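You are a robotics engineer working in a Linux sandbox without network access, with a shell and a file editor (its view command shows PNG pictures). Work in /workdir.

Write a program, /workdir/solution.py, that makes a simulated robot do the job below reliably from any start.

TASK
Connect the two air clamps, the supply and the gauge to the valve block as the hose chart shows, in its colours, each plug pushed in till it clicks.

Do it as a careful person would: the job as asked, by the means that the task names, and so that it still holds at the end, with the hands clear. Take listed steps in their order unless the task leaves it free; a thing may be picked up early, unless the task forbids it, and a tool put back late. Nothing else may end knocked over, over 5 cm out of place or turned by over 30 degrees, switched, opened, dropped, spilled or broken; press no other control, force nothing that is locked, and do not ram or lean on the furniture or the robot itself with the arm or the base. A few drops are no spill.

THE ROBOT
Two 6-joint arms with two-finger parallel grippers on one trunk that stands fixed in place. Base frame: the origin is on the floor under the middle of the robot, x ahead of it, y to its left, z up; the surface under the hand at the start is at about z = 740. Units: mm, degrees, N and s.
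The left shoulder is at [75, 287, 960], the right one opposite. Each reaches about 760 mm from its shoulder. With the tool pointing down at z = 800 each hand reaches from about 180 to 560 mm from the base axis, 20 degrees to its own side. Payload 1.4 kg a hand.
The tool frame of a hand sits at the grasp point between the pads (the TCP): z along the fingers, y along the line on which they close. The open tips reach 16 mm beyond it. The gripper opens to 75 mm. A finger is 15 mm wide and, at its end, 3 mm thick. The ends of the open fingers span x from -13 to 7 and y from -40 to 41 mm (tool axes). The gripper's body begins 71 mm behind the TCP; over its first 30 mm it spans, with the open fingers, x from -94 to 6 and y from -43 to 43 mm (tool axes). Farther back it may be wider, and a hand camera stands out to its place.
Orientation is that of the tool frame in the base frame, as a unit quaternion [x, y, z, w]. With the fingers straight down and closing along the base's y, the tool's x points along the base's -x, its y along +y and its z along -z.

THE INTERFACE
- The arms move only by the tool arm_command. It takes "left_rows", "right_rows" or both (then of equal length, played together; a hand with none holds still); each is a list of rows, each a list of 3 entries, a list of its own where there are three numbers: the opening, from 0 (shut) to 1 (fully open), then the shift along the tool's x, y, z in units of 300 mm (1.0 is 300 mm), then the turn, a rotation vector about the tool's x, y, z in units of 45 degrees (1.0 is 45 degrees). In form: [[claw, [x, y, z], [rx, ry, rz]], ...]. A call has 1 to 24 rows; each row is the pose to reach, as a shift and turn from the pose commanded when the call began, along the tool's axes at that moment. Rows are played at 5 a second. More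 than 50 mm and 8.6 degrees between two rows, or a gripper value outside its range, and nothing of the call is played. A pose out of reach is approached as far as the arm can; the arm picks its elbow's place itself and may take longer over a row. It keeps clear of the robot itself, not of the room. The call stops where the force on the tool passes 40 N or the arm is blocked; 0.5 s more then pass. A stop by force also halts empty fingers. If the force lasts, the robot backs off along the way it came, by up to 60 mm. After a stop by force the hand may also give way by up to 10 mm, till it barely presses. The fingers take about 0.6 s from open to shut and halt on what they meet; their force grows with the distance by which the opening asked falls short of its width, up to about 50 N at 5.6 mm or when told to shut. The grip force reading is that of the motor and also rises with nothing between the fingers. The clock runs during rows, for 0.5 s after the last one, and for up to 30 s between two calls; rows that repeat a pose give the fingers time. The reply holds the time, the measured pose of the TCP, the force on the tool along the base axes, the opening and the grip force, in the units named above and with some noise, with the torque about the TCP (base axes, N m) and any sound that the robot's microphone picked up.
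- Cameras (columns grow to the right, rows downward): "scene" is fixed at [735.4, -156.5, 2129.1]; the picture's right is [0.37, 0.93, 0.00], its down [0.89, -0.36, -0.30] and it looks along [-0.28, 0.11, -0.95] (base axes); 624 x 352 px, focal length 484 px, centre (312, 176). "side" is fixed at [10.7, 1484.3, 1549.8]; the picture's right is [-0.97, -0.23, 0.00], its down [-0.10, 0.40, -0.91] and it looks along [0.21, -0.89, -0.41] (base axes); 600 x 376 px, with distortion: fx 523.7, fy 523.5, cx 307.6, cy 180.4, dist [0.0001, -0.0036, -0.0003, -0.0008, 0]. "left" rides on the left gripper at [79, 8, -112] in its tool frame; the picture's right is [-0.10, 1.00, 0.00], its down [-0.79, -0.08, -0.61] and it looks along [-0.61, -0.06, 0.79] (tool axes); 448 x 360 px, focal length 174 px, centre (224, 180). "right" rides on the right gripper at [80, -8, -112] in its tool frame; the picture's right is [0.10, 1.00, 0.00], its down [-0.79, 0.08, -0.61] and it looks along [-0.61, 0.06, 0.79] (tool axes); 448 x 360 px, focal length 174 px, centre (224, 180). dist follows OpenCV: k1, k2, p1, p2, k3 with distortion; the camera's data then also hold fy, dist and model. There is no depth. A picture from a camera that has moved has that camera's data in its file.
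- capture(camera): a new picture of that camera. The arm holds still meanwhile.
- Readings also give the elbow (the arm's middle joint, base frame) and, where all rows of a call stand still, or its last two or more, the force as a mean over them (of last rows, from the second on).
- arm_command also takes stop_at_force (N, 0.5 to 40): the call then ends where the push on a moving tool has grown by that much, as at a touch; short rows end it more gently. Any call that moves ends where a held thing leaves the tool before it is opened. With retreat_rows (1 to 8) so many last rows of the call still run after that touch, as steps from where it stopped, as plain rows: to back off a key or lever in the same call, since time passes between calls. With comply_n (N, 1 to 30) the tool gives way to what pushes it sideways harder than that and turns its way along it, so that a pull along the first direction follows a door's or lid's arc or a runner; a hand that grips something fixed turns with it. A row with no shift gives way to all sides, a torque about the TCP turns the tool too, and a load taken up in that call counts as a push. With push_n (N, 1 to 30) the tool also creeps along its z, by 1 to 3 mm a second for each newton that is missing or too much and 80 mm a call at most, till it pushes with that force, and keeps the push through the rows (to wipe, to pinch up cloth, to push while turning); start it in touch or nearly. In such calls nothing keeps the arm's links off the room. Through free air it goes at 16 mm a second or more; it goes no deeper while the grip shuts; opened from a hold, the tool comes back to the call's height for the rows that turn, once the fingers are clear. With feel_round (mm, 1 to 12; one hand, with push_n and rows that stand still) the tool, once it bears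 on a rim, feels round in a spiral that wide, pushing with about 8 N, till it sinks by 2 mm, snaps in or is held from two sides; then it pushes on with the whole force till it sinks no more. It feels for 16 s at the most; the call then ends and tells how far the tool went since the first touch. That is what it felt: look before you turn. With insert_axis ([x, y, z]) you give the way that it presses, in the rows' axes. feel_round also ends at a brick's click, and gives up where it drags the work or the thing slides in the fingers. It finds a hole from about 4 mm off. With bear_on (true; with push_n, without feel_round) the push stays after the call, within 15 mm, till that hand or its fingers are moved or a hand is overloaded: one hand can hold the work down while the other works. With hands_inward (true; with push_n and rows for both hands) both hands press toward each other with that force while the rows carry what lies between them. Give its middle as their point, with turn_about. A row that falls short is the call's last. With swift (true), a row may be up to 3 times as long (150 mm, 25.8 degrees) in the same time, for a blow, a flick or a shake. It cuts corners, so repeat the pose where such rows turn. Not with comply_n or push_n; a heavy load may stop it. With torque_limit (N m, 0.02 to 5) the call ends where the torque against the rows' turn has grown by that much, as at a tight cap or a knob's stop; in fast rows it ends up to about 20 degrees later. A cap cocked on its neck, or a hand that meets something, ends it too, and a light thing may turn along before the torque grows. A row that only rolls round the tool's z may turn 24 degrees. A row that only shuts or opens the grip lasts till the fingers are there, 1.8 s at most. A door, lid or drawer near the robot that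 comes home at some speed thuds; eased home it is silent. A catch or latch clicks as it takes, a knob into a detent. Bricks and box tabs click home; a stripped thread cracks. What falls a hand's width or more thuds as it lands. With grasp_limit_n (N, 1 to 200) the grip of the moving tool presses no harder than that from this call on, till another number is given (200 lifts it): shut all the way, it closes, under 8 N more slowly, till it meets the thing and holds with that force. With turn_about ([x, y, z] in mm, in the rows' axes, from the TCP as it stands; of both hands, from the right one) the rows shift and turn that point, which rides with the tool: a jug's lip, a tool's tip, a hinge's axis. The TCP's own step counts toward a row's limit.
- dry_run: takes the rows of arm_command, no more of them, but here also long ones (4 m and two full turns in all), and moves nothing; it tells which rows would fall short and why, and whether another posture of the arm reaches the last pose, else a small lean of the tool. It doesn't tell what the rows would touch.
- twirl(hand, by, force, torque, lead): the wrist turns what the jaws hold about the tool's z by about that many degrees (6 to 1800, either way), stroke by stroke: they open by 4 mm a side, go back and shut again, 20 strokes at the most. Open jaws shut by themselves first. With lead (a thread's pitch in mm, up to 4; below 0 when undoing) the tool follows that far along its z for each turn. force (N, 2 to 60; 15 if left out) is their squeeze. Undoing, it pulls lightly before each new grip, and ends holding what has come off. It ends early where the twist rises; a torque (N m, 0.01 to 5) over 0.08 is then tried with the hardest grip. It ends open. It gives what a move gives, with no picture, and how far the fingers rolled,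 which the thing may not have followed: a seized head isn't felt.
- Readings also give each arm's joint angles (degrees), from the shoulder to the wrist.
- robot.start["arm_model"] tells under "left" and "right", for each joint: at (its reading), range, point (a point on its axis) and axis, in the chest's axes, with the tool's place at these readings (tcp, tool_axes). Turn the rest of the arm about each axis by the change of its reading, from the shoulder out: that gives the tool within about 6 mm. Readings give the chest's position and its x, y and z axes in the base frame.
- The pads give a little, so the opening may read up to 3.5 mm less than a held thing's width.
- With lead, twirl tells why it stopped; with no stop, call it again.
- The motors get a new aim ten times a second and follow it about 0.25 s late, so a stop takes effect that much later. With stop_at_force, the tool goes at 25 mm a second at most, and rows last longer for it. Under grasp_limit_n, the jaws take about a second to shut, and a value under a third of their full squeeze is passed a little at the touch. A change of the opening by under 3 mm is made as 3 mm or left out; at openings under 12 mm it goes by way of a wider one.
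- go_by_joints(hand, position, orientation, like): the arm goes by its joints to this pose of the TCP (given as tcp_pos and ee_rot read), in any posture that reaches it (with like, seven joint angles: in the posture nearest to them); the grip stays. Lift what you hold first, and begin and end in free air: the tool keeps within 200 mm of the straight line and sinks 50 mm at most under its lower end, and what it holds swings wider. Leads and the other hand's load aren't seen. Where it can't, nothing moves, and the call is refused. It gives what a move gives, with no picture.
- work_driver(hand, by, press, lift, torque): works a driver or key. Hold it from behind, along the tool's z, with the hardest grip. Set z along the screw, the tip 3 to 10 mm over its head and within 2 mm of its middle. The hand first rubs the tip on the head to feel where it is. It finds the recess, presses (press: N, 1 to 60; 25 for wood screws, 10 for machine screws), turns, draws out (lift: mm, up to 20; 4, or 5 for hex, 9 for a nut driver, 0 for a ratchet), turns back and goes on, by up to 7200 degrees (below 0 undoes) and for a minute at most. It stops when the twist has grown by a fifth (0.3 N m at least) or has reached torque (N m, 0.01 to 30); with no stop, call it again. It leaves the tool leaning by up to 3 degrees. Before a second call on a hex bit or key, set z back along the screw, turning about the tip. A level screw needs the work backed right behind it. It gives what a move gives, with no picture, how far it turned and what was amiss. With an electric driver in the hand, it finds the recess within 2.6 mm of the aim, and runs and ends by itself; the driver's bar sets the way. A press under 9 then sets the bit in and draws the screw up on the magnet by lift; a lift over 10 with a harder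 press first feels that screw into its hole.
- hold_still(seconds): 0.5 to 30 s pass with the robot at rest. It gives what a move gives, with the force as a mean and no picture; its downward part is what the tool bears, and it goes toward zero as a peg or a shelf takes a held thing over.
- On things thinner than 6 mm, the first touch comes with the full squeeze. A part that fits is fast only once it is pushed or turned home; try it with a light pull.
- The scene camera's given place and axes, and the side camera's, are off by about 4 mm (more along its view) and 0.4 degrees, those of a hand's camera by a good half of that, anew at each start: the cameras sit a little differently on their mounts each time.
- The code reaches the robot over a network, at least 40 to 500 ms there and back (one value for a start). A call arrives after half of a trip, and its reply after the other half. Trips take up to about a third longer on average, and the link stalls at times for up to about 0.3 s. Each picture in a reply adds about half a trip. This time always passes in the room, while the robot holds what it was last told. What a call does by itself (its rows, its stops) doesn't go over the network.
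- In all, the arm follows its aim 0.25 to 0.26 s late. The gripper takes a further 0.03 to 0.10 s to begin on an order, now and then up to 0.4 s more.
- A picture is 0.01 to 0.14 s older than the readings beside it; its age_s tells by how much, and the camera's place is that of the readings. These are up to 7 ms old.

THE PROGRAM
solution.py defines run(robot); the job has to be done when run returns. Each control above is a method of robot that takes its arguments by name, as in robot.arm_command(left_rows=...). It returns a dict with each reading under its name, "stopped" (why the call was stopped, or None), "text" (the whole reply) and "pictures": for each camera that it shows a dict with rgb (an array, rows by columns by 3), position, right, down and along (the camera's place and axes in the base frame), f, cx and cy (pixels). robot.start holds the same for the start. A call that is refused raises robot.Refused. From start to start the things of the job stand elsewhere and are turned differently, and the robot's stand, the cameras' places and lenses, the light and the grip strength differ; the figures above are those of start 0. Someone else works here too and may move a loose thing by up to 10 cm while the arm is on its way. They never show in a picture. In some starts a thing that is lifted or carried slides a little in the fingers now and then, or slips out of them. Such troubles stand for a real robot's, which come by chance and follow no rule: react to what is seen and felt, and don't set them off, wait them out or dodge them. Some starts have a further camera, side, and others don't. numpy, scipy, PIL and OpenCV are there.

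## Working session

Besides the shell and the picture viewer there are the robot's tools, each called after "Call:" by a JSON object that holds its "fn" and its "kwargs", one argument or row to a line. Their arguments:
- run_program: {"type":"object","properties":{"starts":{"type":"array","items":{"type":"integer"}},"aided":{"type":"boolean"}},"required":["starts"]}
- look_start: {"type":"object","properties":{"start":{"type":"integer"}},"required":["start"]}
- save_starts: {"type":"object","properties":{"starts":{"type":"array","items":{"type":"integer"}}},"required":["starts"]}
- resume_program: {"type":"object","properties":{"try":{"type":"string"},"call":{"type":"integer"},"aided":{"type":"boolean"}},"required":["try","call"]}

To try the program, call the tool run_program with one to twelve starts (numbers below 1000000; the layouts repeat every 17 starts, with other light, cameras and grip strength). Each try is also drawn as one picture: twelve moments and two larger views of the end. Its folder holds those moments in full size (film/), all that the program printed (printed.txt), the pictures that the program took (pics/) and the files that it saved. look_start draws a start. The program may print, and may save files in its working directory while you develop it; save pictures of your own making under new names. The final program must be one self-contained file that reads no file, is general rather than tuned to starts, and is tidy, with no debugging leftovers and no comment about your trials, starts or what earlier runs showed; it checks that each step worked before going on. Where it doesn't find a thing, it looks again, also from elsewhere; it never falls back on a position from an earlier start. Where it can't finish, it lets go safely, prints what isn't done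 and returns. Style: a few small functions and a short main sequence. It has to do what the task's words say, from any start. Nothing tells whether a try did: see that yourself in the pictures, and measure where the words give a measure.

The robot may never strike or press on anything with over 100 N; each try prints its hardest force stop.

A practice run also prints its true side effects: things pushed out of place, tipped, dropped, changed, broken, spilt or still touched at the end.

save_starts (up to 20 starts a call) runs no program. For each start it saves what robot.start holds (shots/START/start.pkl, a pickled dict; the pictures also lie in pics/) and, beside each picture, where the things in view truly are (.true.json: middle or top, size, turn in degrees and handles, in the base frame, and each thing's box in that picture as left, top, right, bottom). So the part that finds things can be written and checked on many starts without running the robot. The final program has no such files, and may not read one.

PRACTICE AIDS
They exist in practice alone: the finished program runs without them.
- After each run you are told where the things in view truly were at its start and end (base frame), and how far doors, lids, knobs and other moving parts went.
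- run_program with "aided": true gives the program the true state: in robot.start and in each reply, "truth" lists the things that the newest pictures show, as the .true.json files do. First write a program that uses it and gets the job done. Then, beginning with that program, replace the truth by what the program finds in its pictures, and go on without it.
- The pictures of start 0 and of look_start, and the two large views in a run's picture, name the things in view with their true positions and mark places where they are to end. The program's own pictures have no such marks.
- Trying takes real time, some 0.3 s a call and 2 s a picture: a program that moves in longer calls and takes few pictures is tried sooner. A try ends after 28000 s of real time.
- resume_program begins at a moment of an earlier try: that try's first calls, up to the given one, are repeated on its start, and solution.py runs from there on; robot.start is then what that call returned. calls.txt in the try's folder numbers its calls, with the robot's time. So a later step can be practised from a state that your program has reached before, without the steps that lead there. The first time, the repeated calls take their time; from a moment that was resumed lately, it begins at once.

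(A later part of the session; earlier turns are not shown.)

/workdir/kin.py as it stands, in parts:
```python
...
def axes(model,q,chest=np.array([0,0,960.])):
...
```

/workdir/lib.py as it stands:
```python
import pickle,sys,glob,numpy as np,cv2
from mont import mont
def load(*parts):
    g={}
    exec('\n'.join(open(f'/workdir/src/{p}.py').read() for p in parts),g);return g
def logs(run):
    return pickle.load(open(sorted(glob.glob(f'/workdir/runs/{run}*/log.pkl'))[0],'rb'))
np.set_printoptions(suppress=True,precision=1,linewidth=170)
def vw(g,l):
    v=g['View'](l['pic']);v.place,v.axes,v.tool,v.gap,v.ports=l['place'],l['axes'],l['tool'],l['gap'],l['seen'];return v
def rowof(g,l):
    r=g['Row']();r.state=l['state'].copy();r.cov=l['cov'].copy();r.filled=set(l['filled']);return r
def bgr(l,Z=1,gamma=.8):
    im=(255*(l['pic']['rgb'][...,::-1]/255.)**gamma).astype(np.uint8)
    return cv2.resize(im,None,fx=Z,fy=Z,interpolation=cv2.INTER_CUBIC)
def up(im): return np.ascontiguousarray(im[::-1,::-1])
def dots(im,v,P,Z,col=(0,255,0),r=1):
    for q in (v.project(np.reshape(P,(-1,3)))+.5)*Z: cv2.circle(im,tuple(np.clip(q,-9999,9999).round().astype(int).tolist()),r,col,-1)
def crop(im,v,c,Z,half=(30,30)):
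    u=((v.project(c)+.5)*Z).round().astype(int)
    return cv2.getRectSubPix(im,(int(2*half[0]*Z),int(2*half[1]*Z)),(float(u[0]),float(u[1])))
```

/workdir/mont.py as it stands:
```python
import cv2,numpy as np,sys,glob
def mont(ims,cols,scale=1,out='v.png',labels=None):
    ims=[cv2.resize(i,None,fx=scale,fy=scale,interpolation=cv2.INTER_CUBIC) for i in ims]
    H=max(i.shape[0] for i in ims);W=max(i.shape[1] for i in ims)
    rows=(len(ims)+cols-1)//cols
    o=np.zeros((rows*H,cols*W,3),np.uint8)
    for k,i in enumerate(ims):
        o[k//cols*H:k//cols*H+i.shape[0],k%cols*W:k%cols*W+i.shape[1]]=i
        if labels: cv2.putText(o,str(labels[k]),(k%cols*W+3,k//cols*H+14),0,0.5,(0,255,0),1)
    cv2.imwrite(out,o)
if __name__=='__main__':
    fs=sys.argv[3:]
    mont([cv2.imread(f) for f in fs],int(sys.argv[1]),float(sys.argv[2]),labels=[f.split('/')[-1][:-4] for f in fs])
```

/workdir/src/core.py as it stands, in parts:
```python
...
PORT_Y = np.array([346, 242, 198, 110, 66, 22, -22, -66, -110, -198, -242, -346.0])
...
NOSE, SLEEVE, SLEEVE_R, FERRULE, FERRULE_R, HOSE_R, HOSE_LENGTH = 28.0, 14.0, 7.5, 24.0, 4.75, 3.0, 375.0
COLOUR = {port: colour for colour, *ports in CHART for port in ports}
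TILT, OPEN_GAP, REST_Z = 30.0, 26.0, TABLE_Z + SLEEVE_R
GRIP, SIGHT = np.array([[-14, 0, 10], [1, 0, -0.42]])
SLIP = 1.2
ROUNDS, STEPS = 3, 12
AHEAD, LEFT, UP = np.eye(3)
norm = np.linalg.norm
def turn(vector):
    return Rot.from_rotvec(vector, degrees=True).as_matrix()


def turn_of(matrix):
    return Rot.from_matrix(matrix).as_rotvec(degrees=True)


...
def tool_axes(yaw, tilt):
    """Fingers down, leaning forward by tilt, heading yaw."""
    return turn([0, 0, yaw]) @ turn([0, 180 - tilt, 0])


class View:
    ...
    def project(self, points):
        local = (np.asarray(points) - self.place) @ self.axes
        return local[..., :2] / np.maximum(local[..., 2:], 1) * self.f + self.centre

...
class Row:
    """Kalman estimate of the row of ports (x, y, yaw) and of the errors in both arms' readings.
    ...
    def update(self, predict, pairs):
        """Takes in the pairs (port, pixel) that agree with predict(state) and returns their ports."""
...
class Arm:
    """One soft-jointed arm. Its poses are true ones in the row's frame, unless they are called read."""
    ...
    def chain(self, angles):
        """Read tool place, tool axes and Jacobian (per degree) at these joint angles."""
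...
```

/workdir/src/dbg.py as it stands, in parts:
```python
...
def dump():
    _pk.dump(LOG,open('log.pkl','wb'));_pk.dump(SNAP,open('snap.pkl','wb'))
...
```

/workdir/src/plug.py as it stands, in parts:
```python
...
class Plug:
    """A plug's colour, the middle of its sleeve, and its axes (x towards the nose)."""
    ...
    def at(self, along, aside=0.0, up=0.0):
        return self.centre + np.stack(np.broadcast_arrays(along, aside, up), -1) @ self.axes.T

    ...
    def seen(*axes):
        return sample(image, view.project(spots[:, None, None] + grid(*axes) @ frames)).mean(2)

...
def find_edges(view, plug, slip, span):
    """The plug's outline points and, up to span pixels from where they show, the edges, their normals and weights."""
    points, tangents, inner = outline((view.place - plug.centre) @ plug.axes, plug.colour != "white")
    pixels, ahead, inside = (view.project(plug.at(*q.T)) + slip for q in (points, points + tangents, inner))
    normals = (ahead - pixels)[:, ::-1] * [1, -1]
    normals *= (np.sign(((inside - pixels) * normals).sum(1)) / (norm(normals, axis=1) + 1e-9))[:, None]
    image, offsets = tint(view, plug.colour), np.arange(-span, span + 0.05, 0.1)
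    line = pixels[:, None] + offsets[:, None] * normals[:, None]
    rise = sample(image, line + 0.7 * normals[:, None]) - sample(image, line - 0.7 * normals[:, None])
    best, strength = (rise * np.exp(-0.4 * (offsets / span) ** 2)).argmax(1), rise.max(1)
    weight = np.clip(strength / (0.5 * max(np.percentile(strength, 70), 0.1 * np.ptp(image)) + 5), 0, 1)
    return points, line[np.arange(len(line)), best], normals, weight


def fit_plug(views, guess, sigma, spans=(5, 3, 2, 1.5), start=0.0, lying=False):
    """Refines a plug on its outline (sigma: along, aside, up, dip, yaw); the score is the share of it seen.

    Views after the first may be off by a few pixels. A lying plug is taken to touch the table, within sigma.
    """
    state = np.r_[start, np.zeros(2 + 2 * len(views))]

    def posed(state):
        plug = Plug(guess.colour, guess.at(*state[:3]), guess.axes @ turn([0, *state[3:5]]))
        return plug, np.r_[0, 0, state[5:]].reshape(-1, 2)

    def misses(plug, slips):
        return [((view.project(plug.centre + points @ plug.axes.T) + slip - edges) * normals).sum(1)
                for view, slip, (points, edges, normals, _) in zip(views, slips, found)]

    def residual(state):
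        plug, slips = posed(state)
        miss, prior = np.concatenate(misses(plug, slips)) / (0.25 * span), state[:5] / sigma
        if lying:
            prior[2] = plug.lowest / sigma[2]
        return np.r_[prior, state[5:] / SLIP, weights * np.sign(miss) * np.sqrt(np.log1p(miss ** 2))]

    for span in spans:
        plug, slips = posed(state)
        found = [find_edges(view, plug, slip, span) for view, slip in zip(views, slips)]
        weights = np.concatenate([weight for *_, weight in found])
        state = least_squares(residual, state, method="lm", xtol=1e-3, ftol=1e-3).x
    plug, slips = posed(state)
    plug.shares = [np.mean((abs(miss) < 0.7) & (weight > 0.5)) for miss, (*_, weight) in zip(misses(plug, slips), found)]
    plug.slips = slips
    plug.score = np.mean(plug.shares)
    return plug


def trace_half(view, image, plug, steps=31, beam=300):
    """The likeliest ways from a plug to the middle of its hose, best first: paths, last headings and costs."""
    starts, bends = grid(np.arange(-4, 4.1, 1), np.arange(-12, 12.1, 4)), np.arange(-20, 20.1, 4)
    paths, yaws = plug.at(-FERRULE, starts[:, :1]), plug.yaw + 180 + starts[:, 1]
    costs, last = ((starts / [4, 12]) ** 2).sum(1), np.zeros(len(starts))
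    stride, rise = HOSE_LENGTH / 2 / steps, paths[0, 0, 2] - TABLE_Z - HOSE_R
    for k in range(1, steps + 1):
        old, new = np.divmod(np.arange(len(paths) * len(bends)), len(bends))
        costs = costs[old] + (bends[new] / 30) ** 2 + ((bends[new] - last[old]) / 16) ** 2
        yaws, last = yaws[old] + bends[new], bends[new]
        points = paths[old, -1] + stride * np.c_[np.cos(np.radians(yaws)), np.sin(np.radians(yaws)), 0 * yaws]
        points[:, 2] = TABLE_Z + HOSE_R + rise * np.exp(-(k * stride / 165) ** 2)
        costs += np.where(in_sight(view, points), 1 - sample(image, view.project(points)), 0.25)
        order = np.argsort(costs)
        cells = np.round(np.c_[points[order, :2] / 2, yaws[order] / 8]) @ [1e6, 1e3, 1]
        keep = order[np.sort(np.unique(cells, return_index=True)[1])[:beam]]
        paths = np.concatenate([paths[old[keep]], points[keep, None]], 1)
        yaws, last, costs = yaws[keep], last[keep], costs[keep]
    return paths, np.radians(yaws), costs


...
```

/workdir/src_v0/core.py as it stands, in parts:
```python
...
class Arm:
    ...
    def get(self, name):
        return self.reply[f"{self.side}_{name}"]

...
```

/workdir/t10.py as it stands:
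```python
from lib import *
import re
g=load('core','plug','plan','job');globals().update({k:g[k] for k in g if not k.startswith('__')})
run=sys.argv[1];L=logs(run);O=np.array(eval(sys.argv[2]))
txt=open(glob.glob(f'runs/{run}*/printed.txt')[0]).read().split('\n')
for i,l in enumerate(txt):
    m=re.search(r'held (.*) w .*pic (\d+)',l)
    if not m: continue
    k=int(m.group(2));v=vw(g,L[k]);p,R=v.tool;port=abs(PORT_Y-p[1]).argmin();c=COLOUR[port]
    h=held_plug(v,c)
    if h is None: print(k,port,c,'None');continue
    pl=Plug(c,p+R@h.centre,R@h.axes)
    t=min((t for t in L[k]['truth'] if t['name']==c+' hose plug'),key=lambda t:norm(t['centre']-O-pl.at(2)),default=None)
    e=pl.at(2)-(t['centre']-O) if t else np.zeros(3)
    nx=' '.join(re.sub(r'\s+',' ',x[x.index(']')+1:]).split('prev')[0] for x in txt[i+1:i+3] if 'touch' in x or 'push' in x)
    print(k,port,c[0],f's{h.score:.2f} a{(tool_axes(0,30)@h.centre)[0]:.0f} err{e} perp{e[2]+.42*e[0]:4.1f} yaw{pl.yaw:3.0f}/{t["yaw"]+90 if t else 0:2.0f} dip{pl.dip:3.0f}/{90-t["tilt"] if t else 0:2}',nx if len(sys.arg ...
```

```bash
cd /workdir; python3 t10.py 044 [486,-51,0] 1 | cut -c1-200;  python3 t10.py 045 [486,0,0] 1 | cut -c1-200
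```

```text
8 2 r s1.00 a16 err[ 3.8 -1.  -0.3] perp 1.2 yaw  1/ 1 dip -0/-1  touch [ 5.6 0.2 -2.4] [-1.2 -2.1 2.1]   push 13 [12.1 -0.6 -0.7] [-0.3 -0.7 0.2]
13 4 r s1.00 a19 err[ 4.7 -1.  -0.8] perp 1.1 yaw -0/ 1 dip  0/ 0  touch [ 6.8 -0.7 -2.1] [-1.4 -1.4 2.3]   push 13 [13.1 -1.0 -1.4] [-0.6 -0.7 1.7]
18 1 b s1.00 a18 err[ 3.4 -1.1 -0.4] perp 1.0 yaw -1/-1 dip -1/ 0  touch [ 5.5 -0.4 -2.1] [-0.6 -1.6 1.2]   push 13 [ 8.4 -1.2 -1.0] [-0.1 0.6 1.3]
19 1 b s1.00 a18 err[ 3.2 -1.4 -0.2] perp 1.1 yaw  1/ 1 dip -0/-1  touch [ 5.9 -0.0 -1.2] [-0.5 -1.8 1.5]   push 13 [11.0 -1.7 0.3] [-0.4 -0.6 0.2]
24 0 y s1.00 a18 err[ 4.4 -0.5 -1.4] perp 0.5 yaw  0/ 0 dip -1/-1  touch [ 6.7 0.1 -2.5] [-0.1 -2.0 -0.5]   push 13 [ 9.8 -1.1 -1.4] [-0.4 0.3 -0.6]
33 5 b s1.00 a16 err[ 2.8 -0.6 -0.4] perp 0.8 yaw -2/ 0 dip -1/-1  touch [ 4.1 -0.1 -1.6] [-1.1 -1.9 2.1]   push 13 [10.9 -1.2 0.4] [-0.7 -0.6 3.0]
65 11 w s1.00 a15 err[0. 0. 0.] perp 0.0 yaw  1/ 0 dip -1/ 0  touch [ 1.7 0.4 -1.2] [-0.1 -0.5 1.9]   push 13 [ 9.1 0.1 1.1] [-0.5 -0.2 0.2]
70 9 b s1.00 a17 err[ 2.8 -0.3  0.5] perp 1.7 yaw  0/ 0 dip  1/ 0  touch [ 3.1 0.6 -2.7] [ 0.0 -1.3 -0.4]   push 13 [ 10.5 1.6 0.5] [ 0.1 -1.7 -0.3]
75 10 r s1.00 a18 err[ 2.9 -0.5  0.4] perp 1.6 yaw -1/ 0 dip  1/ 0  touch [ 3.9 0.8 -2.2] [ 0.1 -1.1 0.5]   push 13 [11.0 -1.7 -0.5] [-0.2 -1.3 0.4]
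80 6 r s1.00 a14 err[ 1.6 -0.5  0.8] perp 1.5 yaw  1/-1 dip  0/-1  touch [ 3.2 1.6 -2.0] [ 0.6 -1.4 -2.4]   push 13 [ 10.2 1.7 0.2] [ 0.2 -1.0 -2.1]
93 7 b s1.00 a15 err[ 3.5 -0.2 -0. ] perp 1.4 yaw  0/-1 dip -3/-3  touch [ 5.0 0.3 -1.9] [ 0.8 -1.5 -2.3]   push 13 [ 7.8 1.0 -0.6] [-0.1 2.2 -1.3]
94 7 b s1.00 a15 err[ 3.4 -0.4  0.5] perp 1.9 yaw -0/-1 dip -3/-4  touch [ 5.5 0.9 -0.4] [ 1.2 -1.9 -2.3]   push 13 [ 7.5 1.2 0.1] [-0.1 3.0 -1.4]
95 7 b s1.00 a17 err[ 1.7 -1.7 -1.2] perp-0.5 yaw -2/-1 dip -3/-4  touch [ 5.9 -0.0 -1.0] [ 1.2 -1.7 -2.4]   push 13 [ 7.9 0.4 -0.9] [ 0.2 3.2 0.4]
96 7 b s1.00 a15 err[2.6 0.3 0.2] perp 1.3 yaw -0/-1 dip -3/-4  touch [ 2.9 2.7 -5.2] [ 0.5 -1.2 -2.2]   push 13 [ 3.3 2.9 -2.5] [ 0.1 3.1 -0.9]
97 7 b s1.00 a15 err[ 2.2 -0.2  0. ] perp 1.0 yaw -0/-1 dip -2/-3  touch [ 2.6 0.0 -7.4] [ 0.5 -1.1 -2.3]   push 13 [ 2.9 0.6 -5.1] [-0.3 2.4 -0.9]
102 7 b s1.00 a12 err[ 3.  -0.3 -0.3] perp 1.0 yaw  0/ 0 dip -1/-2  touch [ 4.7 0.8 -1.9] [ 0.7 -1.7 -2.4]   push 13 [10.6 1.0 -0.5] [ 0.6 0.1 -1.3]
155 3 yellow None
8 1 blue None
13 2 r s1.00 a12 err[ 2.  -0.3  0.6] perp 1.4 yaw -0/ 1 dip  0/-1  touch [ 4.3 -0.7 -1.7] [-1.5 -2.1 2.4]   push 13 [ 9.6 -2.6 0.3] [-0.4 -2.1 0.9]
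18 4 r s1.00 a16 err[ 6.6 -0.7 -1.4] perp 1.3 yaw -1/ 0 dip  0/ 0  touch [ 8.2 -2.1 -2.5] [-1.7 -2.2 2.9]   push 13 [14.3 -2.7 -1.7] [-0.2 -1.4 2.2]
23 5 blue None
28 5 blue None
33 5 b s1.00 a22 err[11.3 -0.8 -3.4] perp 1.4 yaw -2/ 0 dip -2/-1  touch [ 6.5 2.1 -4.5] [-0.9 -1.1 2.8]   push 13 [12.1 -0.9 4.5] [-0.5 0.8 2.7]
34 5 b s1.00 a21 err[11.1 -1.  -2.8] perp 1.8 yaw -0/ 1 dip -3/-2  touch [ 5.9 -0.3 -2.1] [-1.3 -1.5 3.0]   push 13 [11.1 -1.8 6.3] [ 0.0 1.6 1.9]
35 5 b s1.00 a20 err[10.2 -0.6 -2.6] perp 1.7 yaw -1/ 1 dip -2/-2  touch [ 6.4 -1.7 -3.0] [-1.0 -1.3 2.7]   push 13 [10.6 -4.3 5.6] [-0.2 1.2 1.8]
36 5 b s1.00 a20 err[10.  -1.1 -2.4] perp 1.8 yaw -0/ 1 dip -3/-2  touch [ 5.6 5.3 -4.5] [-1.0 -1.2 3.3]   push 13 [ 10.3 3.1 4.4] [-0.0 1.1 1.3]
37 5 b s1.00 a20 err[10.6 -1.  -2.7] perp 1.7 yaw -0/ 1 dip -3/-2  touch [ 5.7 2.1 -6.1] [-0.7 -1.0 3.1]   push 13 [18.2 -1.6 -2.2] [-1.4 1.0 1.9]
42 0 y s1.00 a19 err[ 6.6  0.8 -1.7] perp 1.1 yaw  1/ 0 dip -6/-6 
43 0 y s1.00 a19 err[ 7.5 -0.1 -2.6] perp 0.5 yaw -0/-2 dip  0/ 0  touch [ 6.8 0.3 -3.8] [ 0.3 4.4 -2.1]   push 13 [14.9 1.2 -1.3] [ 0.2 4.8 -1.4]
52 1 blue None
57 1 b s1.00 a17 err[ 5.6 -0.9 -1. ] perp 1.3 yaw  1/ 0 dip  1/ 0  touch [ 6.7 1.3 -3.4] [-0.5 -2.0 1.6]   push 13 [14.1 -0.7 -1.5] [-0.6 -1.7 -0.5]
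74 6 red None
79 6 r s1.00 a12 err[0.8 0.7 0.3] perp 0.7 yaw -0/ 0 dip  1/ 0  touch [ 2.8 -0.5 -1.9] [ 1.7 -1.5 -3.1]   push 13 [ 8.4 0.8 -0.1] [ 0.7 -2.2 -1.2]
84 7 blue None
89 9 b s1.00 a15 err[ 3.2  1.2 -0.8] perp 0.5 yaw  0/ 0 dip  1/ 0  touch [ 3.3 -1.1 -5.1] [ 0.5 -1.5 -1.8]   push 13 [ 3.4 -0.8 -4.6] [-0.1 -0.7 -0.8]
90 9 b s1.00 a15 err[ 2.7  1.2 -0.3] perp 0.9 yaw  0/ 0 dip  1/ 0  touch [ 5.0 0.8 -1.1] [ 0.5 -2.0 -1.6]   push 13 [11.6 1.2 -0.5] [ 0.2 -1.5 -1.0]
95 10 r s1.00 a17 err[-0.   0.7  1.3] perp 1.3 yaw -1/ 0 dip  3/ 0  touch [ 2.5 0.2 -2.1] [ 0.8 -1.0 -1.5]   push 13 [ 8.4 0.8 -0.1] [ 0.1 -3.1 0.2]
100 7 blue None
105 8 w s1.00 a17 err[0. 0. 0.] perp 0.0 yaw  1/ 0 dip  1/ 0  touch [ 2.0 0.0 -1.6] [ 0.6 -1.0 -2.1]   push 13 [ 7.9 1.4 0.7] [ 0.4 -2.3 -1.8]
110 11 w s1.00 a19 err[0. 0. 0.] perp 0.0 yaw  0/ 0 dip  4/ 0 
111 11 w s1.00 a19 err[0. 0. 0.] perp 0.0 yaw  0/ 0 dip -1/ 0  touch [ 4.0 0.9 -2.2] [-0.3 -6.2 1.2]   push 13 [ 7.1 -1.2 -0.9] [-0.3 -4.9 -0.1]
```

```bash
cd /workdir; cp -r src src_v4; python3 - <<'E'
import re
s=open('src/plug.py').read()
old=s[s.index('def fit_plug'):s.index('def trace_half')]
new='''def fit_plug(views, guess, sigma, spans=(5, 3, 2, 1.5), start=0.0, lying=False):
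    """Refines a plug on its outline (sigma: along, aside, up, dip, yaw); the score is the share of it seen.

    Blur may swell the outline, and views after the first may be off by a few pixels.
    A lying plug is taken to touch the table, within sigma.
    """
    state = np.r_[start, np.zeros(3 + 2 * len(views))]

    def posed(state):
        plug = Plug(guess.colour, guess.at(*state[:3]), guess.axes @ turn([0, *state[3:5]]))
        return plug, np.r_[0, 0, state[6:]].reshape(-1, 2)

    def misses(state):
        plug, slips = posed(state)
        return np.concatenate([((view.project(plug.centre + points @ plug.axes.T) + slip - edges) * normals).sum(1)
                               for view, slip, (points, edges, normals, _) in zip(views, slips, found)]) + state[5]

    def residual(state):
        miss, prior = misses(state) / (0.25 * span), state[:6] / np.r_[sigma, SWELL]
        if lying:
            prior[2] = posed(state)[0].lowest / sigma[2]
        return np.r_[prior, state[6:] / SLIP, weights * np.sign(miss) * np.sqrt(np.log1p(miss ** 2))]

    for span in spans:
        plug, slips = posed(state)
        found = [find_edges(view, plug, slip, span) for view, slip in zip(views, slips)]
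        weights = np.concatenate([weight for *_, weight in found])
        state = least_squares(residual, state, method="lm", xtol=1e-3, ftol=1e-3).x
    plug = posed(state)[0]
    plug.score = np.mean((abs(misses(state)) < 0.7) & (weights > 0.5))
    return plug


'''
s=s.replace(old,new).replace("0.1 * np.ptp(image)) + 5)","FLOOR * np.ptp(image)) + 3)")
open('src/plug.py','w').write(s)
s=open('src/core.py').read()
s=s.replace("SLIP = 1.2\n","SLIP, SWELL, FLOOR = 1.2, 0.4, 0.04\n")
open('src/core.py','w').write(s)
E
cat > t11.py <<'E'
from lib import *
import re
g=load('core','plug','plan','job');globals().update({k:g[k] for k in g if not k.startswith('__')})
D=[]
for run,O in(('044',[486,-51,0]),('045',[486,0,0])):
    L=logs(run)
    for k,l in enumerate(L):
        if l.get('tag')=='line_up' and l['gap']>11:
            v=vw(g,l);p,R=v.tool;port=abs(PORT_Y-p[1]).argmin();c=COLOUR[port]
            ts=[t for t in l['truth'] if t['name']==c+' hose plug' and norm(np.array(t['centre'])-O-p)<40]
            if ts: D.append((run,k,v,c,np.array(ts[0]['centre'])-O,ts[0]['yaw']+90,90-ts[0]['tilt']))
pickle.dump([(r,k,v.__dict__,*x) for r,k,v,*x in D],open('held.pkl','wb'))
def ev(sig,verbose=False):
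    E=[]
    for run,k,v,c,t,ty,td in D:
        p,R=v.tool;axes=R@tool_axes(0,TILT).T;guess=Plug(c,p-axes@GRIP,axes)
        pl=max((fit_plug([v],guess,np.array(sig),start=s) for s in(0,7,-7)),key=lambda p:p.score)
        e=pl.at(2)-t;loc=(pl.centre-p)@axes;n=pl.at(NOSE)-(t+26*np.array([1,np.sin(np.radians(ty)),-np.sin(np.radians(td))]))
        E.append([e[0],n[1],n[2]+.42*n[0],pl.yaw-ty,pl.dip-td,pl.score])
        if verbose: print(run,k,c,np.array(E[-1]),f'{pl.score:.2f}',loc,'true',(t-2*AHEAD-p)@axes,'dip',round(pl.dip-guess.dip),round(td-guess.dip))
    E=np.array(E);print(sig,g['SWELL'],g['FLOOR'],'med',np.median(E,0),'sd',E.std(0),'min score',np.sort(E[:,5])[:4].round(2).tolist())
for sw in(0.01,0.2,0.5):
    g['SWELL']=sw;ev([4,3.5,1.2,8,1.5])
ev([4,3.5,1.2,8,1.5],True)
E
python3 t11.py
```

```text
[4, 3.5, 1.2, 8, 1.5] 0.01 0.04 med [ 4.  -0.2  0.9 -0.1  0.6  0.9] sd [3.4 1.  0.9 1.3 1.4 0.2] min score [0.36, 0.5, 0.5, 0.63]
[4, 3.5, 1.2, 8, 1.5] 0.2 0.04 med [ 2.5 -0.3  1.3 -0.1 -0.   0.9] sd [3.6 0.9 0.9 1.1 1.4 0.1] min score [0.35, 0.5, 0.57, 0.72]
[4, 3.5, 1.2, 8, 1.5] 0.5 0.04 med [ 2.3 -0.2  1.5 -0.  -0.4  0.9] sd [3.5 1.  1.  1.3 1.5 0.1] min score [0.35, 0.5, 0.61, 0.7]
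044 8 red [ 1.8 -0.9  1.5  0.  -0.4  0.9] 0.91 [ 14.5   0.4 -10.5] true [ 12.6   1.3 -11. ] dip -1 -1
044 13 red [ 1.8 -1.3  1.9 -1.  -1.3  1. ] 0.98 [ 15.6   0.  -10.5] true [ 13.8   0.9 -11. ] dip -1 0
044 18 blue [ 1.  -1.   1.8 -0.  -1.4  0.9] 0.94 [ 16.    0.1 -10.5] true [ 15.    1.  -11.2] dip -2 0
044 19 blue [ 1.8 -1.3  1.4 -0.2 -0.5  1. ] 0.96 [ 16.5   0.2 -10.6] true [ 14.7   1.4 -10.9] dip -1 -1
044 24 yellow [ 0.4  0.2  1.3  0.8 -1.3  1. ] 1.00 [ 13.8   0.  -10. ] true [ 13.4   0.3 -10.4] dip -2 -1
044 33 blue [ 2.4 -1.   1.9 -1.1 -2.1  0.9] 0.89 [ 15.3   0.6 -10.5] true [ 12.9   1.1 -10.3] dip -2 0
044 70 blue [-0.1 -0.4  2.1  0.2 -0.5  1. ] 1.00 [ 14.2   0.4 -10.3] true [ 14.4   0.9 -12.2] dip -1 0
044 75 red [ 1.  -1.2  1.8 -1.2 -0.1  1. ] 0.98 [ 16.    1.  -10.5] true [ 15.    1.6 -11.8] dip -1 -1
044 80 red [1.2 0.1 1.5 1.6 0.4 0.9] 0.94 [ 14.1   1.1 -10. ] true [ 12.9   1.8 -11.1] dip -1 -1
044 93 blue [ 2.8  0.4  1.7  1.3 -0.5  1. ] 1.00 [14.3  1.1 -9.9] true [ 11.5   1.3 -10.1] dip -3 -3
044 94 blue [ 2.9 -0.   1.9  0.9  0.1  1. ] 1.00 [14.2  1.4 -9.8] true [ 11.3   1.7 -10.3] dip -3 -4
044 95 blue [ 1.5 -2.  -0.8 -0.9  0.7  1. ] 0.98 [17.2  2.8 -9.4] true [15.6  4.2 -8.2] dip -3 -4
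044 96 blue [2.3 0.6 1.2 0.6 0.1 1. ] 1.00 [14.7  1.6 -9.6] true [12.5  1.2 -9.8] dip -4 -4
044 97 blue [1.7 0.2 0.8 0.9 0.4 1. ] 1.00 [14.1  1.1 -9.9] true [ 12.3   1.3 -10.2] dip -3 -3
044 102 blue [ 2.9 -0.2  0.5  0.1  1.   1. ] 1.00 [12.1  1.5 -9.8] true [ 9.1  1.7 -9.5] dip -1 -2
044 155 yellow [-1.4  1.9  3.   4.9 -2.2  0.6] 0.61 [ 17.4   1.4 -10.3] true [ 18.8   1.6 -13.4] dip 10 12
045 8 blue [ 6.5 -0.4  2.1 -0.3  1.1  0.7] 0.74 [23.  -4.2 -8.9] true [16.5 -4.1 -8.9] dip 3 2
045 13 red [ 2.4 -0.1  1.5 -0.5  1.2  0.9] 0.91 [ 12.9  -4.1 -11.4] true [ 10.5  -4.1 -12.4] dip 1 0
045 18 red [ 5.9 -1.   1.4 -0.9 -0.1  0.9] 0.91 [15.  -4.7 -9.6] true [ 9.1 -4.  -8.5] dip 0 0
045 23 blue [ 5.1 -0.5  2.  -1.7 -1.   0.4] 0.35 [18.6 -3.9 -9.4] true [13.5 -4.3 -8.8] dip -2 -1
045 28 blue [13.7 -0.5  5.  -1.3 -6.8  0.7] 0.70 [23.4 -4.5 -8.9] true [ 9.7 -4.4 -4.9] dip -7 0
045 33 blue [10.  -1.4  2.4 -1.6 -2.1  0.8] 0.81 [20.6 -5.1 -8.7] true [10.6 -4.4 -5.9] dip -3 -1
045 34 blue [ 9.6 -1.3  2.7 -1.  -1.6  0.8] 0.83 [19.3 -4.4 -8.9] true [ 9.7 -3.3 -6.6] dip -3 -1
045 35 blue [ 9.  -1.4  1.8 -1.6 -0.1  0.8] 0.76 [19.1 -4.7 -8.6] true [10.1 -3.9 -6.4] dip -2 -2
045 36 blue [ 9.  -1.6  2.4 -1.2 -1.2  0.9] 0.87 [19.  -4.7 -8.9] true [10.  -3.5 -6.8] dip -3 -1
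045 37 blue [ 9.5 -1.4  2.6 -1.1 -1.7  0.8] 0.83 [19.1 -4.6 -8.8] true [ 9.6 -3.5 -6.3] dip -3 -2
045 42 yellow [ 4.8  1.5  2.1  1.4 -2.   1. ] 0.98 [16.9 -4.7 -9.2] true [12.1 -5.4 -8.2] dip -8 -6
045 43 yellow [ 5.9  1.   1.5  2.1 -1.5  0.9] 0.87 [17.4 -4.3 -9.2] true [11.4 -4.5 -8.2] dip -8 -6
045 52 blue [ 5.2 -0.2  0.8  1.  -0.4  0.9] 0.95 [17.2 -4.4 -9.7] true [12.  -3.7 -8.1] dip -1 -1
045 57 blue [ 3.8 -0.3  2.   1.1 -0.9  0.9] 0.95 [15.6 -4.  -9.9] true [11.9 -3.1 -9.8] dip -1 0
045 74 red [ 0.8 -0.2  1.3 -0.3 -0.7  0.8] 0.81 [ 16.2   3.2 -10.7] true [ 15.4   3.3 -11.3] dip -1 0
045 79 red [ 1.   0.6  0.7 -0.3  0.1  0.9] 0.94 [ 11.9   3.2 -10.7] true [ 10.9   2.5 -11.1] dip 0 0
045 84 blue [ 0.3  0.4  0.8 -0.   0.7  0.5] 0.50 [17.9  3.7 -9.5] true [ 17.6   3.2 -10.5] dip -1 -1
045 89 blue [1.4 1.4 0.5 0.4 0.3 1. ] 0.98 [ 13.5   3.2 -10.9] true [ 12.2   2.  -11. ] dip 0 0
045 90 blue [ 1.   1.4  1.1  0.3 -0.3  1. ] 0.96 [ 13.3   3.4 -10.9] true [ 12.3   2.1 -11.5] dip 0 0
045 95 red [-0.5  0.3  0.5 -0.9  2.4  0.8] 0.78 [ 16.5   3.4 -10.4] true [ 17.1   2.7 -12.3] dip 2 0
045 100 blue [ 1.8  1.2 -0.1  1.3  1.7  0.9] 0.91 [14.7  3.7 -9.7] true [12.9  3.  -9.5] dip -2 -4
[4, 3.5, 1.2, 8, 1.5] 0.5 0.04 med [ 2.3 -0.2  1.5 -0.  -0.4  0.9] sd [3.5 1.  1.  1.3 1.5 0.1] min score [0.35, 0.5, 0.61, 0.7]
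```

```bash
cd /workdir; grep -n -A16 "CONNECT red \[-127" runs/045*/printed.txt | cut -c1-200; sed -n 1,8p runs/045*/calls.txt | cut -c1-200; grep -h -E "push 3|push 13|snap|blocked" runs/044*/printed.txt | cut -c1-150 | head -50
```

```text
36:[37] CONNECT red [-127   13] y6 d1 s0.95 -> 2 tilt 30
37-[39]    wob 19 [ 1.4  1.2 -0.5]
38-[40]    again red [-125   15] y7 d1 s0.94 [ 2.3  1.3  0.4] pic 12
39-[41]    wob 15 [ 0.4 -0.6  4.2]
40-[42]   pick (0, np.float64(30.0)) True [-138.0   12.6  760.5] [-0.4 -0.5  6.7] w13.3 t82
41-[43]   carry [-77.0 201.0 792.3] 792 err [-13.3  -6.9  -6.3] w 13.3
42-[44]    wob 19 [ 0.3 -2.3 -1.9]
43-[46]   held [ 12.5  -4.5 -11.8] [-0.0  1.4 -1.1] w 13.3 ports [0, 1, 3, 4, 5, 6, 7] pic 13
44-[49]    touch [ 4.3 -0.7 -1.7] [-1.5 -2.1  2.4] prev [ 0.7 -1.1  0.4] [-0.3  0.8  0.3]
45-[50]    push 13 [ 9.6 -2.6  0.3] [-0.4 -2.1  0.9]
46-[51]    ! ['row 12 (left hand): the arm was blocked']
47-[51]    push 33 [14.3 -0.7  4.0] [-0.1 -2.8  1.3]
48-[53]    wob 19 [ 5.6  0.5  2.8]
49-[55]    ! ['heard: snap', 'row 12 (left hand): the arm was blocked']
50-[55]    push 35 [53.3 -1.2 27.6] [-1.0 -7.5  1.3]
51-[55]  insert 2 True
52-      links blue [128, -165, 234, -248] [ 40.0   6.8  40.0  40.0  23.5  40.0]
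1 2.4 s arm_command
2 4.7 s arm_command
3 5.2 s capture
4 7.9 s arm_command
5 8.4 s capture
6 11.4 s arm_command
7 11.8 s capture
8 14.6 s arm_command
[30]    push 13 [12.1 -0.6 -0.7] [-0.3 -0.7  0.2]
[31]    ! ['heard: snap', 'row 13 (left hand): the arm was blocked']
[31]    push 33 [ 21.9   0.3   4.7] [-0.5 -2.4  0.9]
[54]    push 13 [13.1 -1.0 -1.4] [-0.6 -0.7  1.7]
[55]    ! ['heard: snap', 'row 14 (left hand): the arm was blocked']
[55]    push 33 [ 21.3   0.7   1.6] [-0.3 -1.0  2.0]
[78]    push 13 [ 8.4 -1.2 -1.0] [-0.1  0.6  1.3]
[86]    push 13 [11.0 -1.7  0.3] [-0.4 -0.6  0.2]
[87]    ! ['heard: snap', 'row 13 (left hand): the arm was blocked']
[87]    push 33 [ 19.6   0.1   4.0] [-0.5 -1.9  0.7]
[110]    push 13 [ 9.8 -1.1 -1.4] [-0.4  0.3 -0.6]
[111]    ! ['row 11 (left hand): the arm was blocked']
[111]    push 33 [17.2 -1.7  2.4] [-0.1 -0.9 -0.7]
[115]    ! ['heard: snap', 'row 11 (left hand): the arm was blocked']
[115]    push 35 [23.1 -1.5  4.4] [-0.2 -1.4  0.0]
[157]    push 13 [10.9 -1.2  0.4] [-0.7 -0.6  3.0]
[158]    ! ['heard: snap', 'row 14 (left hand): the arm was blocked']
[158]    push 33 [ 20.7   1.2   3.5] [-1.2 -1.0  3.6]
[287]    push 13 [ 9.1  0.1  1.1] [-0.5 -0.2  0.2]
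[288]    ! ['heard: snap', 'row 12 (right hand): the arm was blocked']
[288]    push 33 [ 17.2   1.5   3.5] [-0.4 -1.0  0.2]
[311]    push 13 [ 10.5   1.6   0.5] [ 0.1 -1.7 -0.3]
[312]    ! ['row 12 (right hand): the arm was blocked']
[312]    push 33 [ 19.2   0.3   6.1] [ 0.4 -3.2 -0.7]
[316]    ! ['heard: snap', 'row 11 (right hand): the arm was blocked']
[316]    push 35 [17.7  0.4 -0.5] [-0.1 -0.5 -0.3]
[339]    push 13 [11.0 -1.7 -0.5] [-0.2 -1.3  0.4]
[340]    ! ['heard: snap', 'row 12 (right hand): the arm was blocked']
[340]    push 33 [ 19.3   0.2   5.1] [ 0.2 -2.8  0.9]
[363]    push 13 [ 10.2   1.7   0.2] [ 0.2 -1.0 -2.1]
[364]    ! ['heard: snap', 'row 14 (right hand): the arm was blocked']
[364]    push 33 [19.1 -0.0  2.8] [ 0.9 -2.0 -2.5]
[425]    push 13 [ 7.8  1.0 -0.6] [-0.1  2.2 -1.3]
[433]    push 13 [ 7.5  1.2  0.1] [-0.1  3.0 -1.4]
[441]    push 13 [ 7.9  0.4 -0.9] [ 0.2  3.2  0.4]
[449]    push 13 [ 3.3  2.9 -2.5] [ 0.1  3.1 -0.9]
[457]    push 13 [ 2.9  0.6 -5.1] [-0.3  2.4 -0.9]
[482]    push 13 [10.6  1.0 -0.5] [ 0.6  0.1 -1.3]
[483]    ! ['heard: snap', 'row 13 (right hand): the arm was blocked']
[483]    push 33 [ 19.1   0.6   2.4] [ 1.1 -0.7 -1.7]
```

```bash
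cd /workdir; ls shots/0 shots/0/pics; python3 - <<'E'
import json,glob,numpy as np
for s in range(17):
    T={}
    for f in glob.glob(f'shots/{s}/pics/*.true.json'):
        d=json.load(open(f));d=d if isinstance(d,list) else d.get('things',d)
        for t in d: T[(t['name'],tuple(t.get('centre',t.get('top',[]))))]=t
    if s==0: print({k[0] for k in T})
    vb=[t for t in T.values() if 'valve block' in t['name']]
    c=np.array(vb[0].get('centre',vb[0].get('top'))) if vb else None
    pl=sorted([t for t in T.values() if 'plug' in t['name']],key=lambda t:-t['centre'][1])
    o=np.array([c[0],c[1]]) if vb else np.zeros(2)
    x0=486 if o[0]<545 else 536
    print(s,x0,o,' '.join(f"{t['name'][0]}({t['centre'][0]-x0:.0f},{t['centre'][1]-o[1]:.0f})" for t in pl))
E
```

```text
shots/0:
pics
start.pkl

shots/0/pics:
000_left.json
000_left.png
000_left.true.json
000_right.json
000_right.png
000_right.true.json
000_scene.json
000_scene.png
000_scene.true.json
000_side.json
000_side.png
000_side.true.json
{'red hose plug', 'white clamp hose', 'yellow hose plug', 'blue clamp hose', 'red clamp hose', 'blue hose plug', 'yellow clamp hose'}
0 486 [0. 0.] y(-137,355) y(-104,288) b(-75,202) b(-76,111) r(-117,70) r(-110,-23) b(-147,-40) r(-34,-49) r(-39,-144) b(-87,-206)
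1 486 [0. 0.] y(-132,349) y(-121,254) b(-44,223) r(-117,163) b(-49,127) r(-134,102) r(-107,66) r(-118,9) b(-57,-99) b(-65,-179)
2 486 [0. 0.] y(-100,410) y(-47,336) b(-105,251) b(-137,160) r(-126,15) r(-37,-30) r(-110,-66) r(-35,-126) b(-138,-159) b(-89,-242)
3 486 [0. 0.] y(-98,452) y(-110,357) b(-41,298) b(-64,205) r(-90,152) r(-59,114) r(-74,95) r(-93,7) b(-171,-92) b(-124,-183)
4 486 [0. 0.] y(40,309) y(-17,232) b(-44,176) b(-67,82) r(-45,-66) r(-13,-107) r(-67,-169) r(15,-205) b(-77,-240) b(-95,-330)
5 486 [0. 0.] y(-114,385) y(-70,300) b(-64,161) r(-62,113) b(-110,48) r(-51,13) r(-50,-26) r(-71,-120) b(-110,-183) b(-137,-275)
6 486 [0. 0.] y(24,534) y(22,438) b(5,372) b(-2,276) r(-30,153) r(-15,63) r(-1,43) r(-37,-1) b(-12,-47) b(-6,-120)
7 486 [0. 0.] y(-27,535) y(20,452) b(-58,275) r(-22,231) b(-50,179) r(-3,139) r(-33,75) r(-16,-20) b(-89,-54) b(-39,-135)
8 486 [0. 0.] y(-30,303) y(-57,210) b(-26,65) r(-45,18) b(-38,-31) r(-65,-75) r(-104,-125) r(-77,-217) b(-89,-271) b(-88,-367)
9 486 [0. 0.] y(-64,286) y(-105,199) b(-119,141) b(-82,53) r(-21,7) r(-49,-53) r(-5,-88) r(-44,-150) b(-1,-197) b(-52,-279)
10 486 [0. 0.] b(-40,309) y(-111,291) y(-146,236) b(-76,209) r(-37,12) r(-47,-22) r(-37,-84) r(-43,-117) b(-56,-159) b(-42,-254)
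11 486 [0. 0.] y(35,513) y(1,423) b(-106,256) r(-38,170) b(-137,165) r(10,122) r(-4,83) r(-26,-24) b(-63,-62) b(-64,-158)
12 486 [0. 0.] y(-135,360) y(-102,269) b(-96,102) r(-51,60) b(-87,7) r(-46,-36) r(-101,-81) r(-92,-103) b(-129,-227) b(-133,-316)
13 486 [0. 0.] b(4,261) y(-129,236) b(-9,166) y(-110,144) r(-67,85) r(-44,-8) r(-33,-42) r(-40,-83) b(25,-222) b(2,-293)
14 486 [0. 0.] y(-114,415) y(-153,327) b(-106,253) b(-106,157) r(-63,116) r(-69,37) r(-46,19) r(-91,-32) b(-45,-142) b(-42,-238)
15 486 [0. 0.] y(-82,523) y(-96,428) b(-112,345) b(-172,270) r(-28,216) r(-124,157) r(-25,120) r(-105,58) b(-120,-62) b(-64,-140)
16 486 [0. 0.] y(3,354) y(12,258) b(-92,117) r(11,108) r(22,13) b(-93,9) r(-40,-70) b(-56,-115) r(-76,-156) b(-42,-215)
```

```bash
cd /workdir; cat > t12.py <<'E'
from lib import *
g=load('core','plug','plan','job');globals().update({k:g[k] for k in g if not k.startswith('__')})
class Rb: start=pickle.load(open('shots/0/start.pkl','rb'))
arm=Arm(Rb,'left',Row());m=Rb.start['arm_model']['left'];print(np.array(m['range'])[arm.used].T)
def ik(p,R):
    f=lambda q:np.r_[arm.chain(q)[0]-p,5*turn_of(arm.chain(q)[1]@R.T)]
    r=least_squares(f,arm.angles);return r.x,norm(r.fun)
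for p in([460,190,795],[460,-29,795],[509,22,795],[509,-28,795],[460,-78,795],[509,-78,795],[520,-85,795],[509,446,795],[460,-117,795],[500,-100,757],[470,540,757],[330,287,757],[310,287,812]):
    q,e=ik(np.array(p,float),tool_axes(0,30));J=arm.chain(q)[2]
    give=np.degrees(np.degrees(J[:3].T@AHEAD)+J[3:].T@np.cross(-GRIP,AHEAD))/arm.STIFFNESS/1000*35
    print(p,q,f'e{e:.1f}','ff',give,'cond',np.linalg.svd(J[:3,:3])[1])
E
python3 t12.py
```

```text
[[-148.  -88.    2.  -88.    2. -118.]
 [ 173.  118.  175.   88.  178.  118.]]
[460, 190, 795] [ 17.2  28.5 116.4   6.1  98.5  15. ] e0.0 ff [ -2.8  -4.2  -9.7 -46.1   9.2  -0. ] cond [10.8  7.2  3.2]
[460, -29, 795] [ 42.8  50.4  76.6  30.1 109.9  38.8] e0.0 ff [ -8.2  -3.2  -6.3 -35.9  22.1  -0. ] cond [11.6  9.   3.1]
[509, 22, 795] [ 34.5  51.3  75.2  28.1 106.5  30.8] e0.0 ff [ -7.   -3.6  -7.  -40.1  18.1  -0. ] cond [11.8  9.2  3. ]
[509, -28, 795] [ 39.1  59.2  59.9  36.8 108.4  35.1] e0.0 ff [ -8.2  -3.4  -6.  -37.9  20.3  -0. ] cond [12.   9.7  2.8]
[460, -78, 795] [ 46.8  59.5  59.   39.9 111.4  42.7] e0.0 ff [ -9.5  -3.   -5.3 -33.6  23.9  -0. ] cond [11.9  9.6  2.8]
[509, -78, 795] [ 43.1  73.   32.7  51.5 110.   39. ] e0.0 ff [ -9.5  -3.2  -4.6 -35.8  22.2  -0. ] cond [12.2 10.2  2.1]
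[520, -85, 795] [ 42.8  82.4  13.8  60.3 109.8  38.6] e4.2 ff [ -9.6  -3.2  -3.9 -35.8  22.1  -0. ] cond [12.2 10.4  1.6]
[509, 446, 795] [-19.9  38.6  99.   13.9  80.2 -17.4] e0.0 ff [  3.7  -4.1  -9.  -45.5 -10.5  -0. ] cond [11.3  8.2  3.3]
[460, -117, 795] [ 49.6  71.2  36.   52.3 112.4  45.5] e0.0 ff [-10.5  -2.8  -4.2 -31.9  25.2  -0. ] cond [12.1 10.1  2.2]
[500, -100, 757] [ 45.4  83.1  20.7  54.1 110.8  41.3] e0.0 ff [-10.   -3.8  -4.3 -34.5  23.3  -0. ] cond [12.5 10.4  1.7]
[470, 540, 757] [-33.3  45.1  97.1  12.1  74.  -29.7] e0.0 ff [  6.   -4.5  -8.4 -40.7 -17.5  -0. ] cond [11.5  8.3  3.2]
[330, 287, 757] [  3.3  13.9 155.3 -19.1  91.6   2.9] e0.0 ff [ -0.3  -5.3 -11.7 -48.1   1.8  -0. ] cond [10.1  4.7  2.3]
[310, 287, 812] [  3.6  -6.  155.5   0.6  91.8   3.1] e0.0 ff [ -0.3  -4.  -10.5 -48.1   1.9  -0. ] cond [9.6 4.4 1.8]
```

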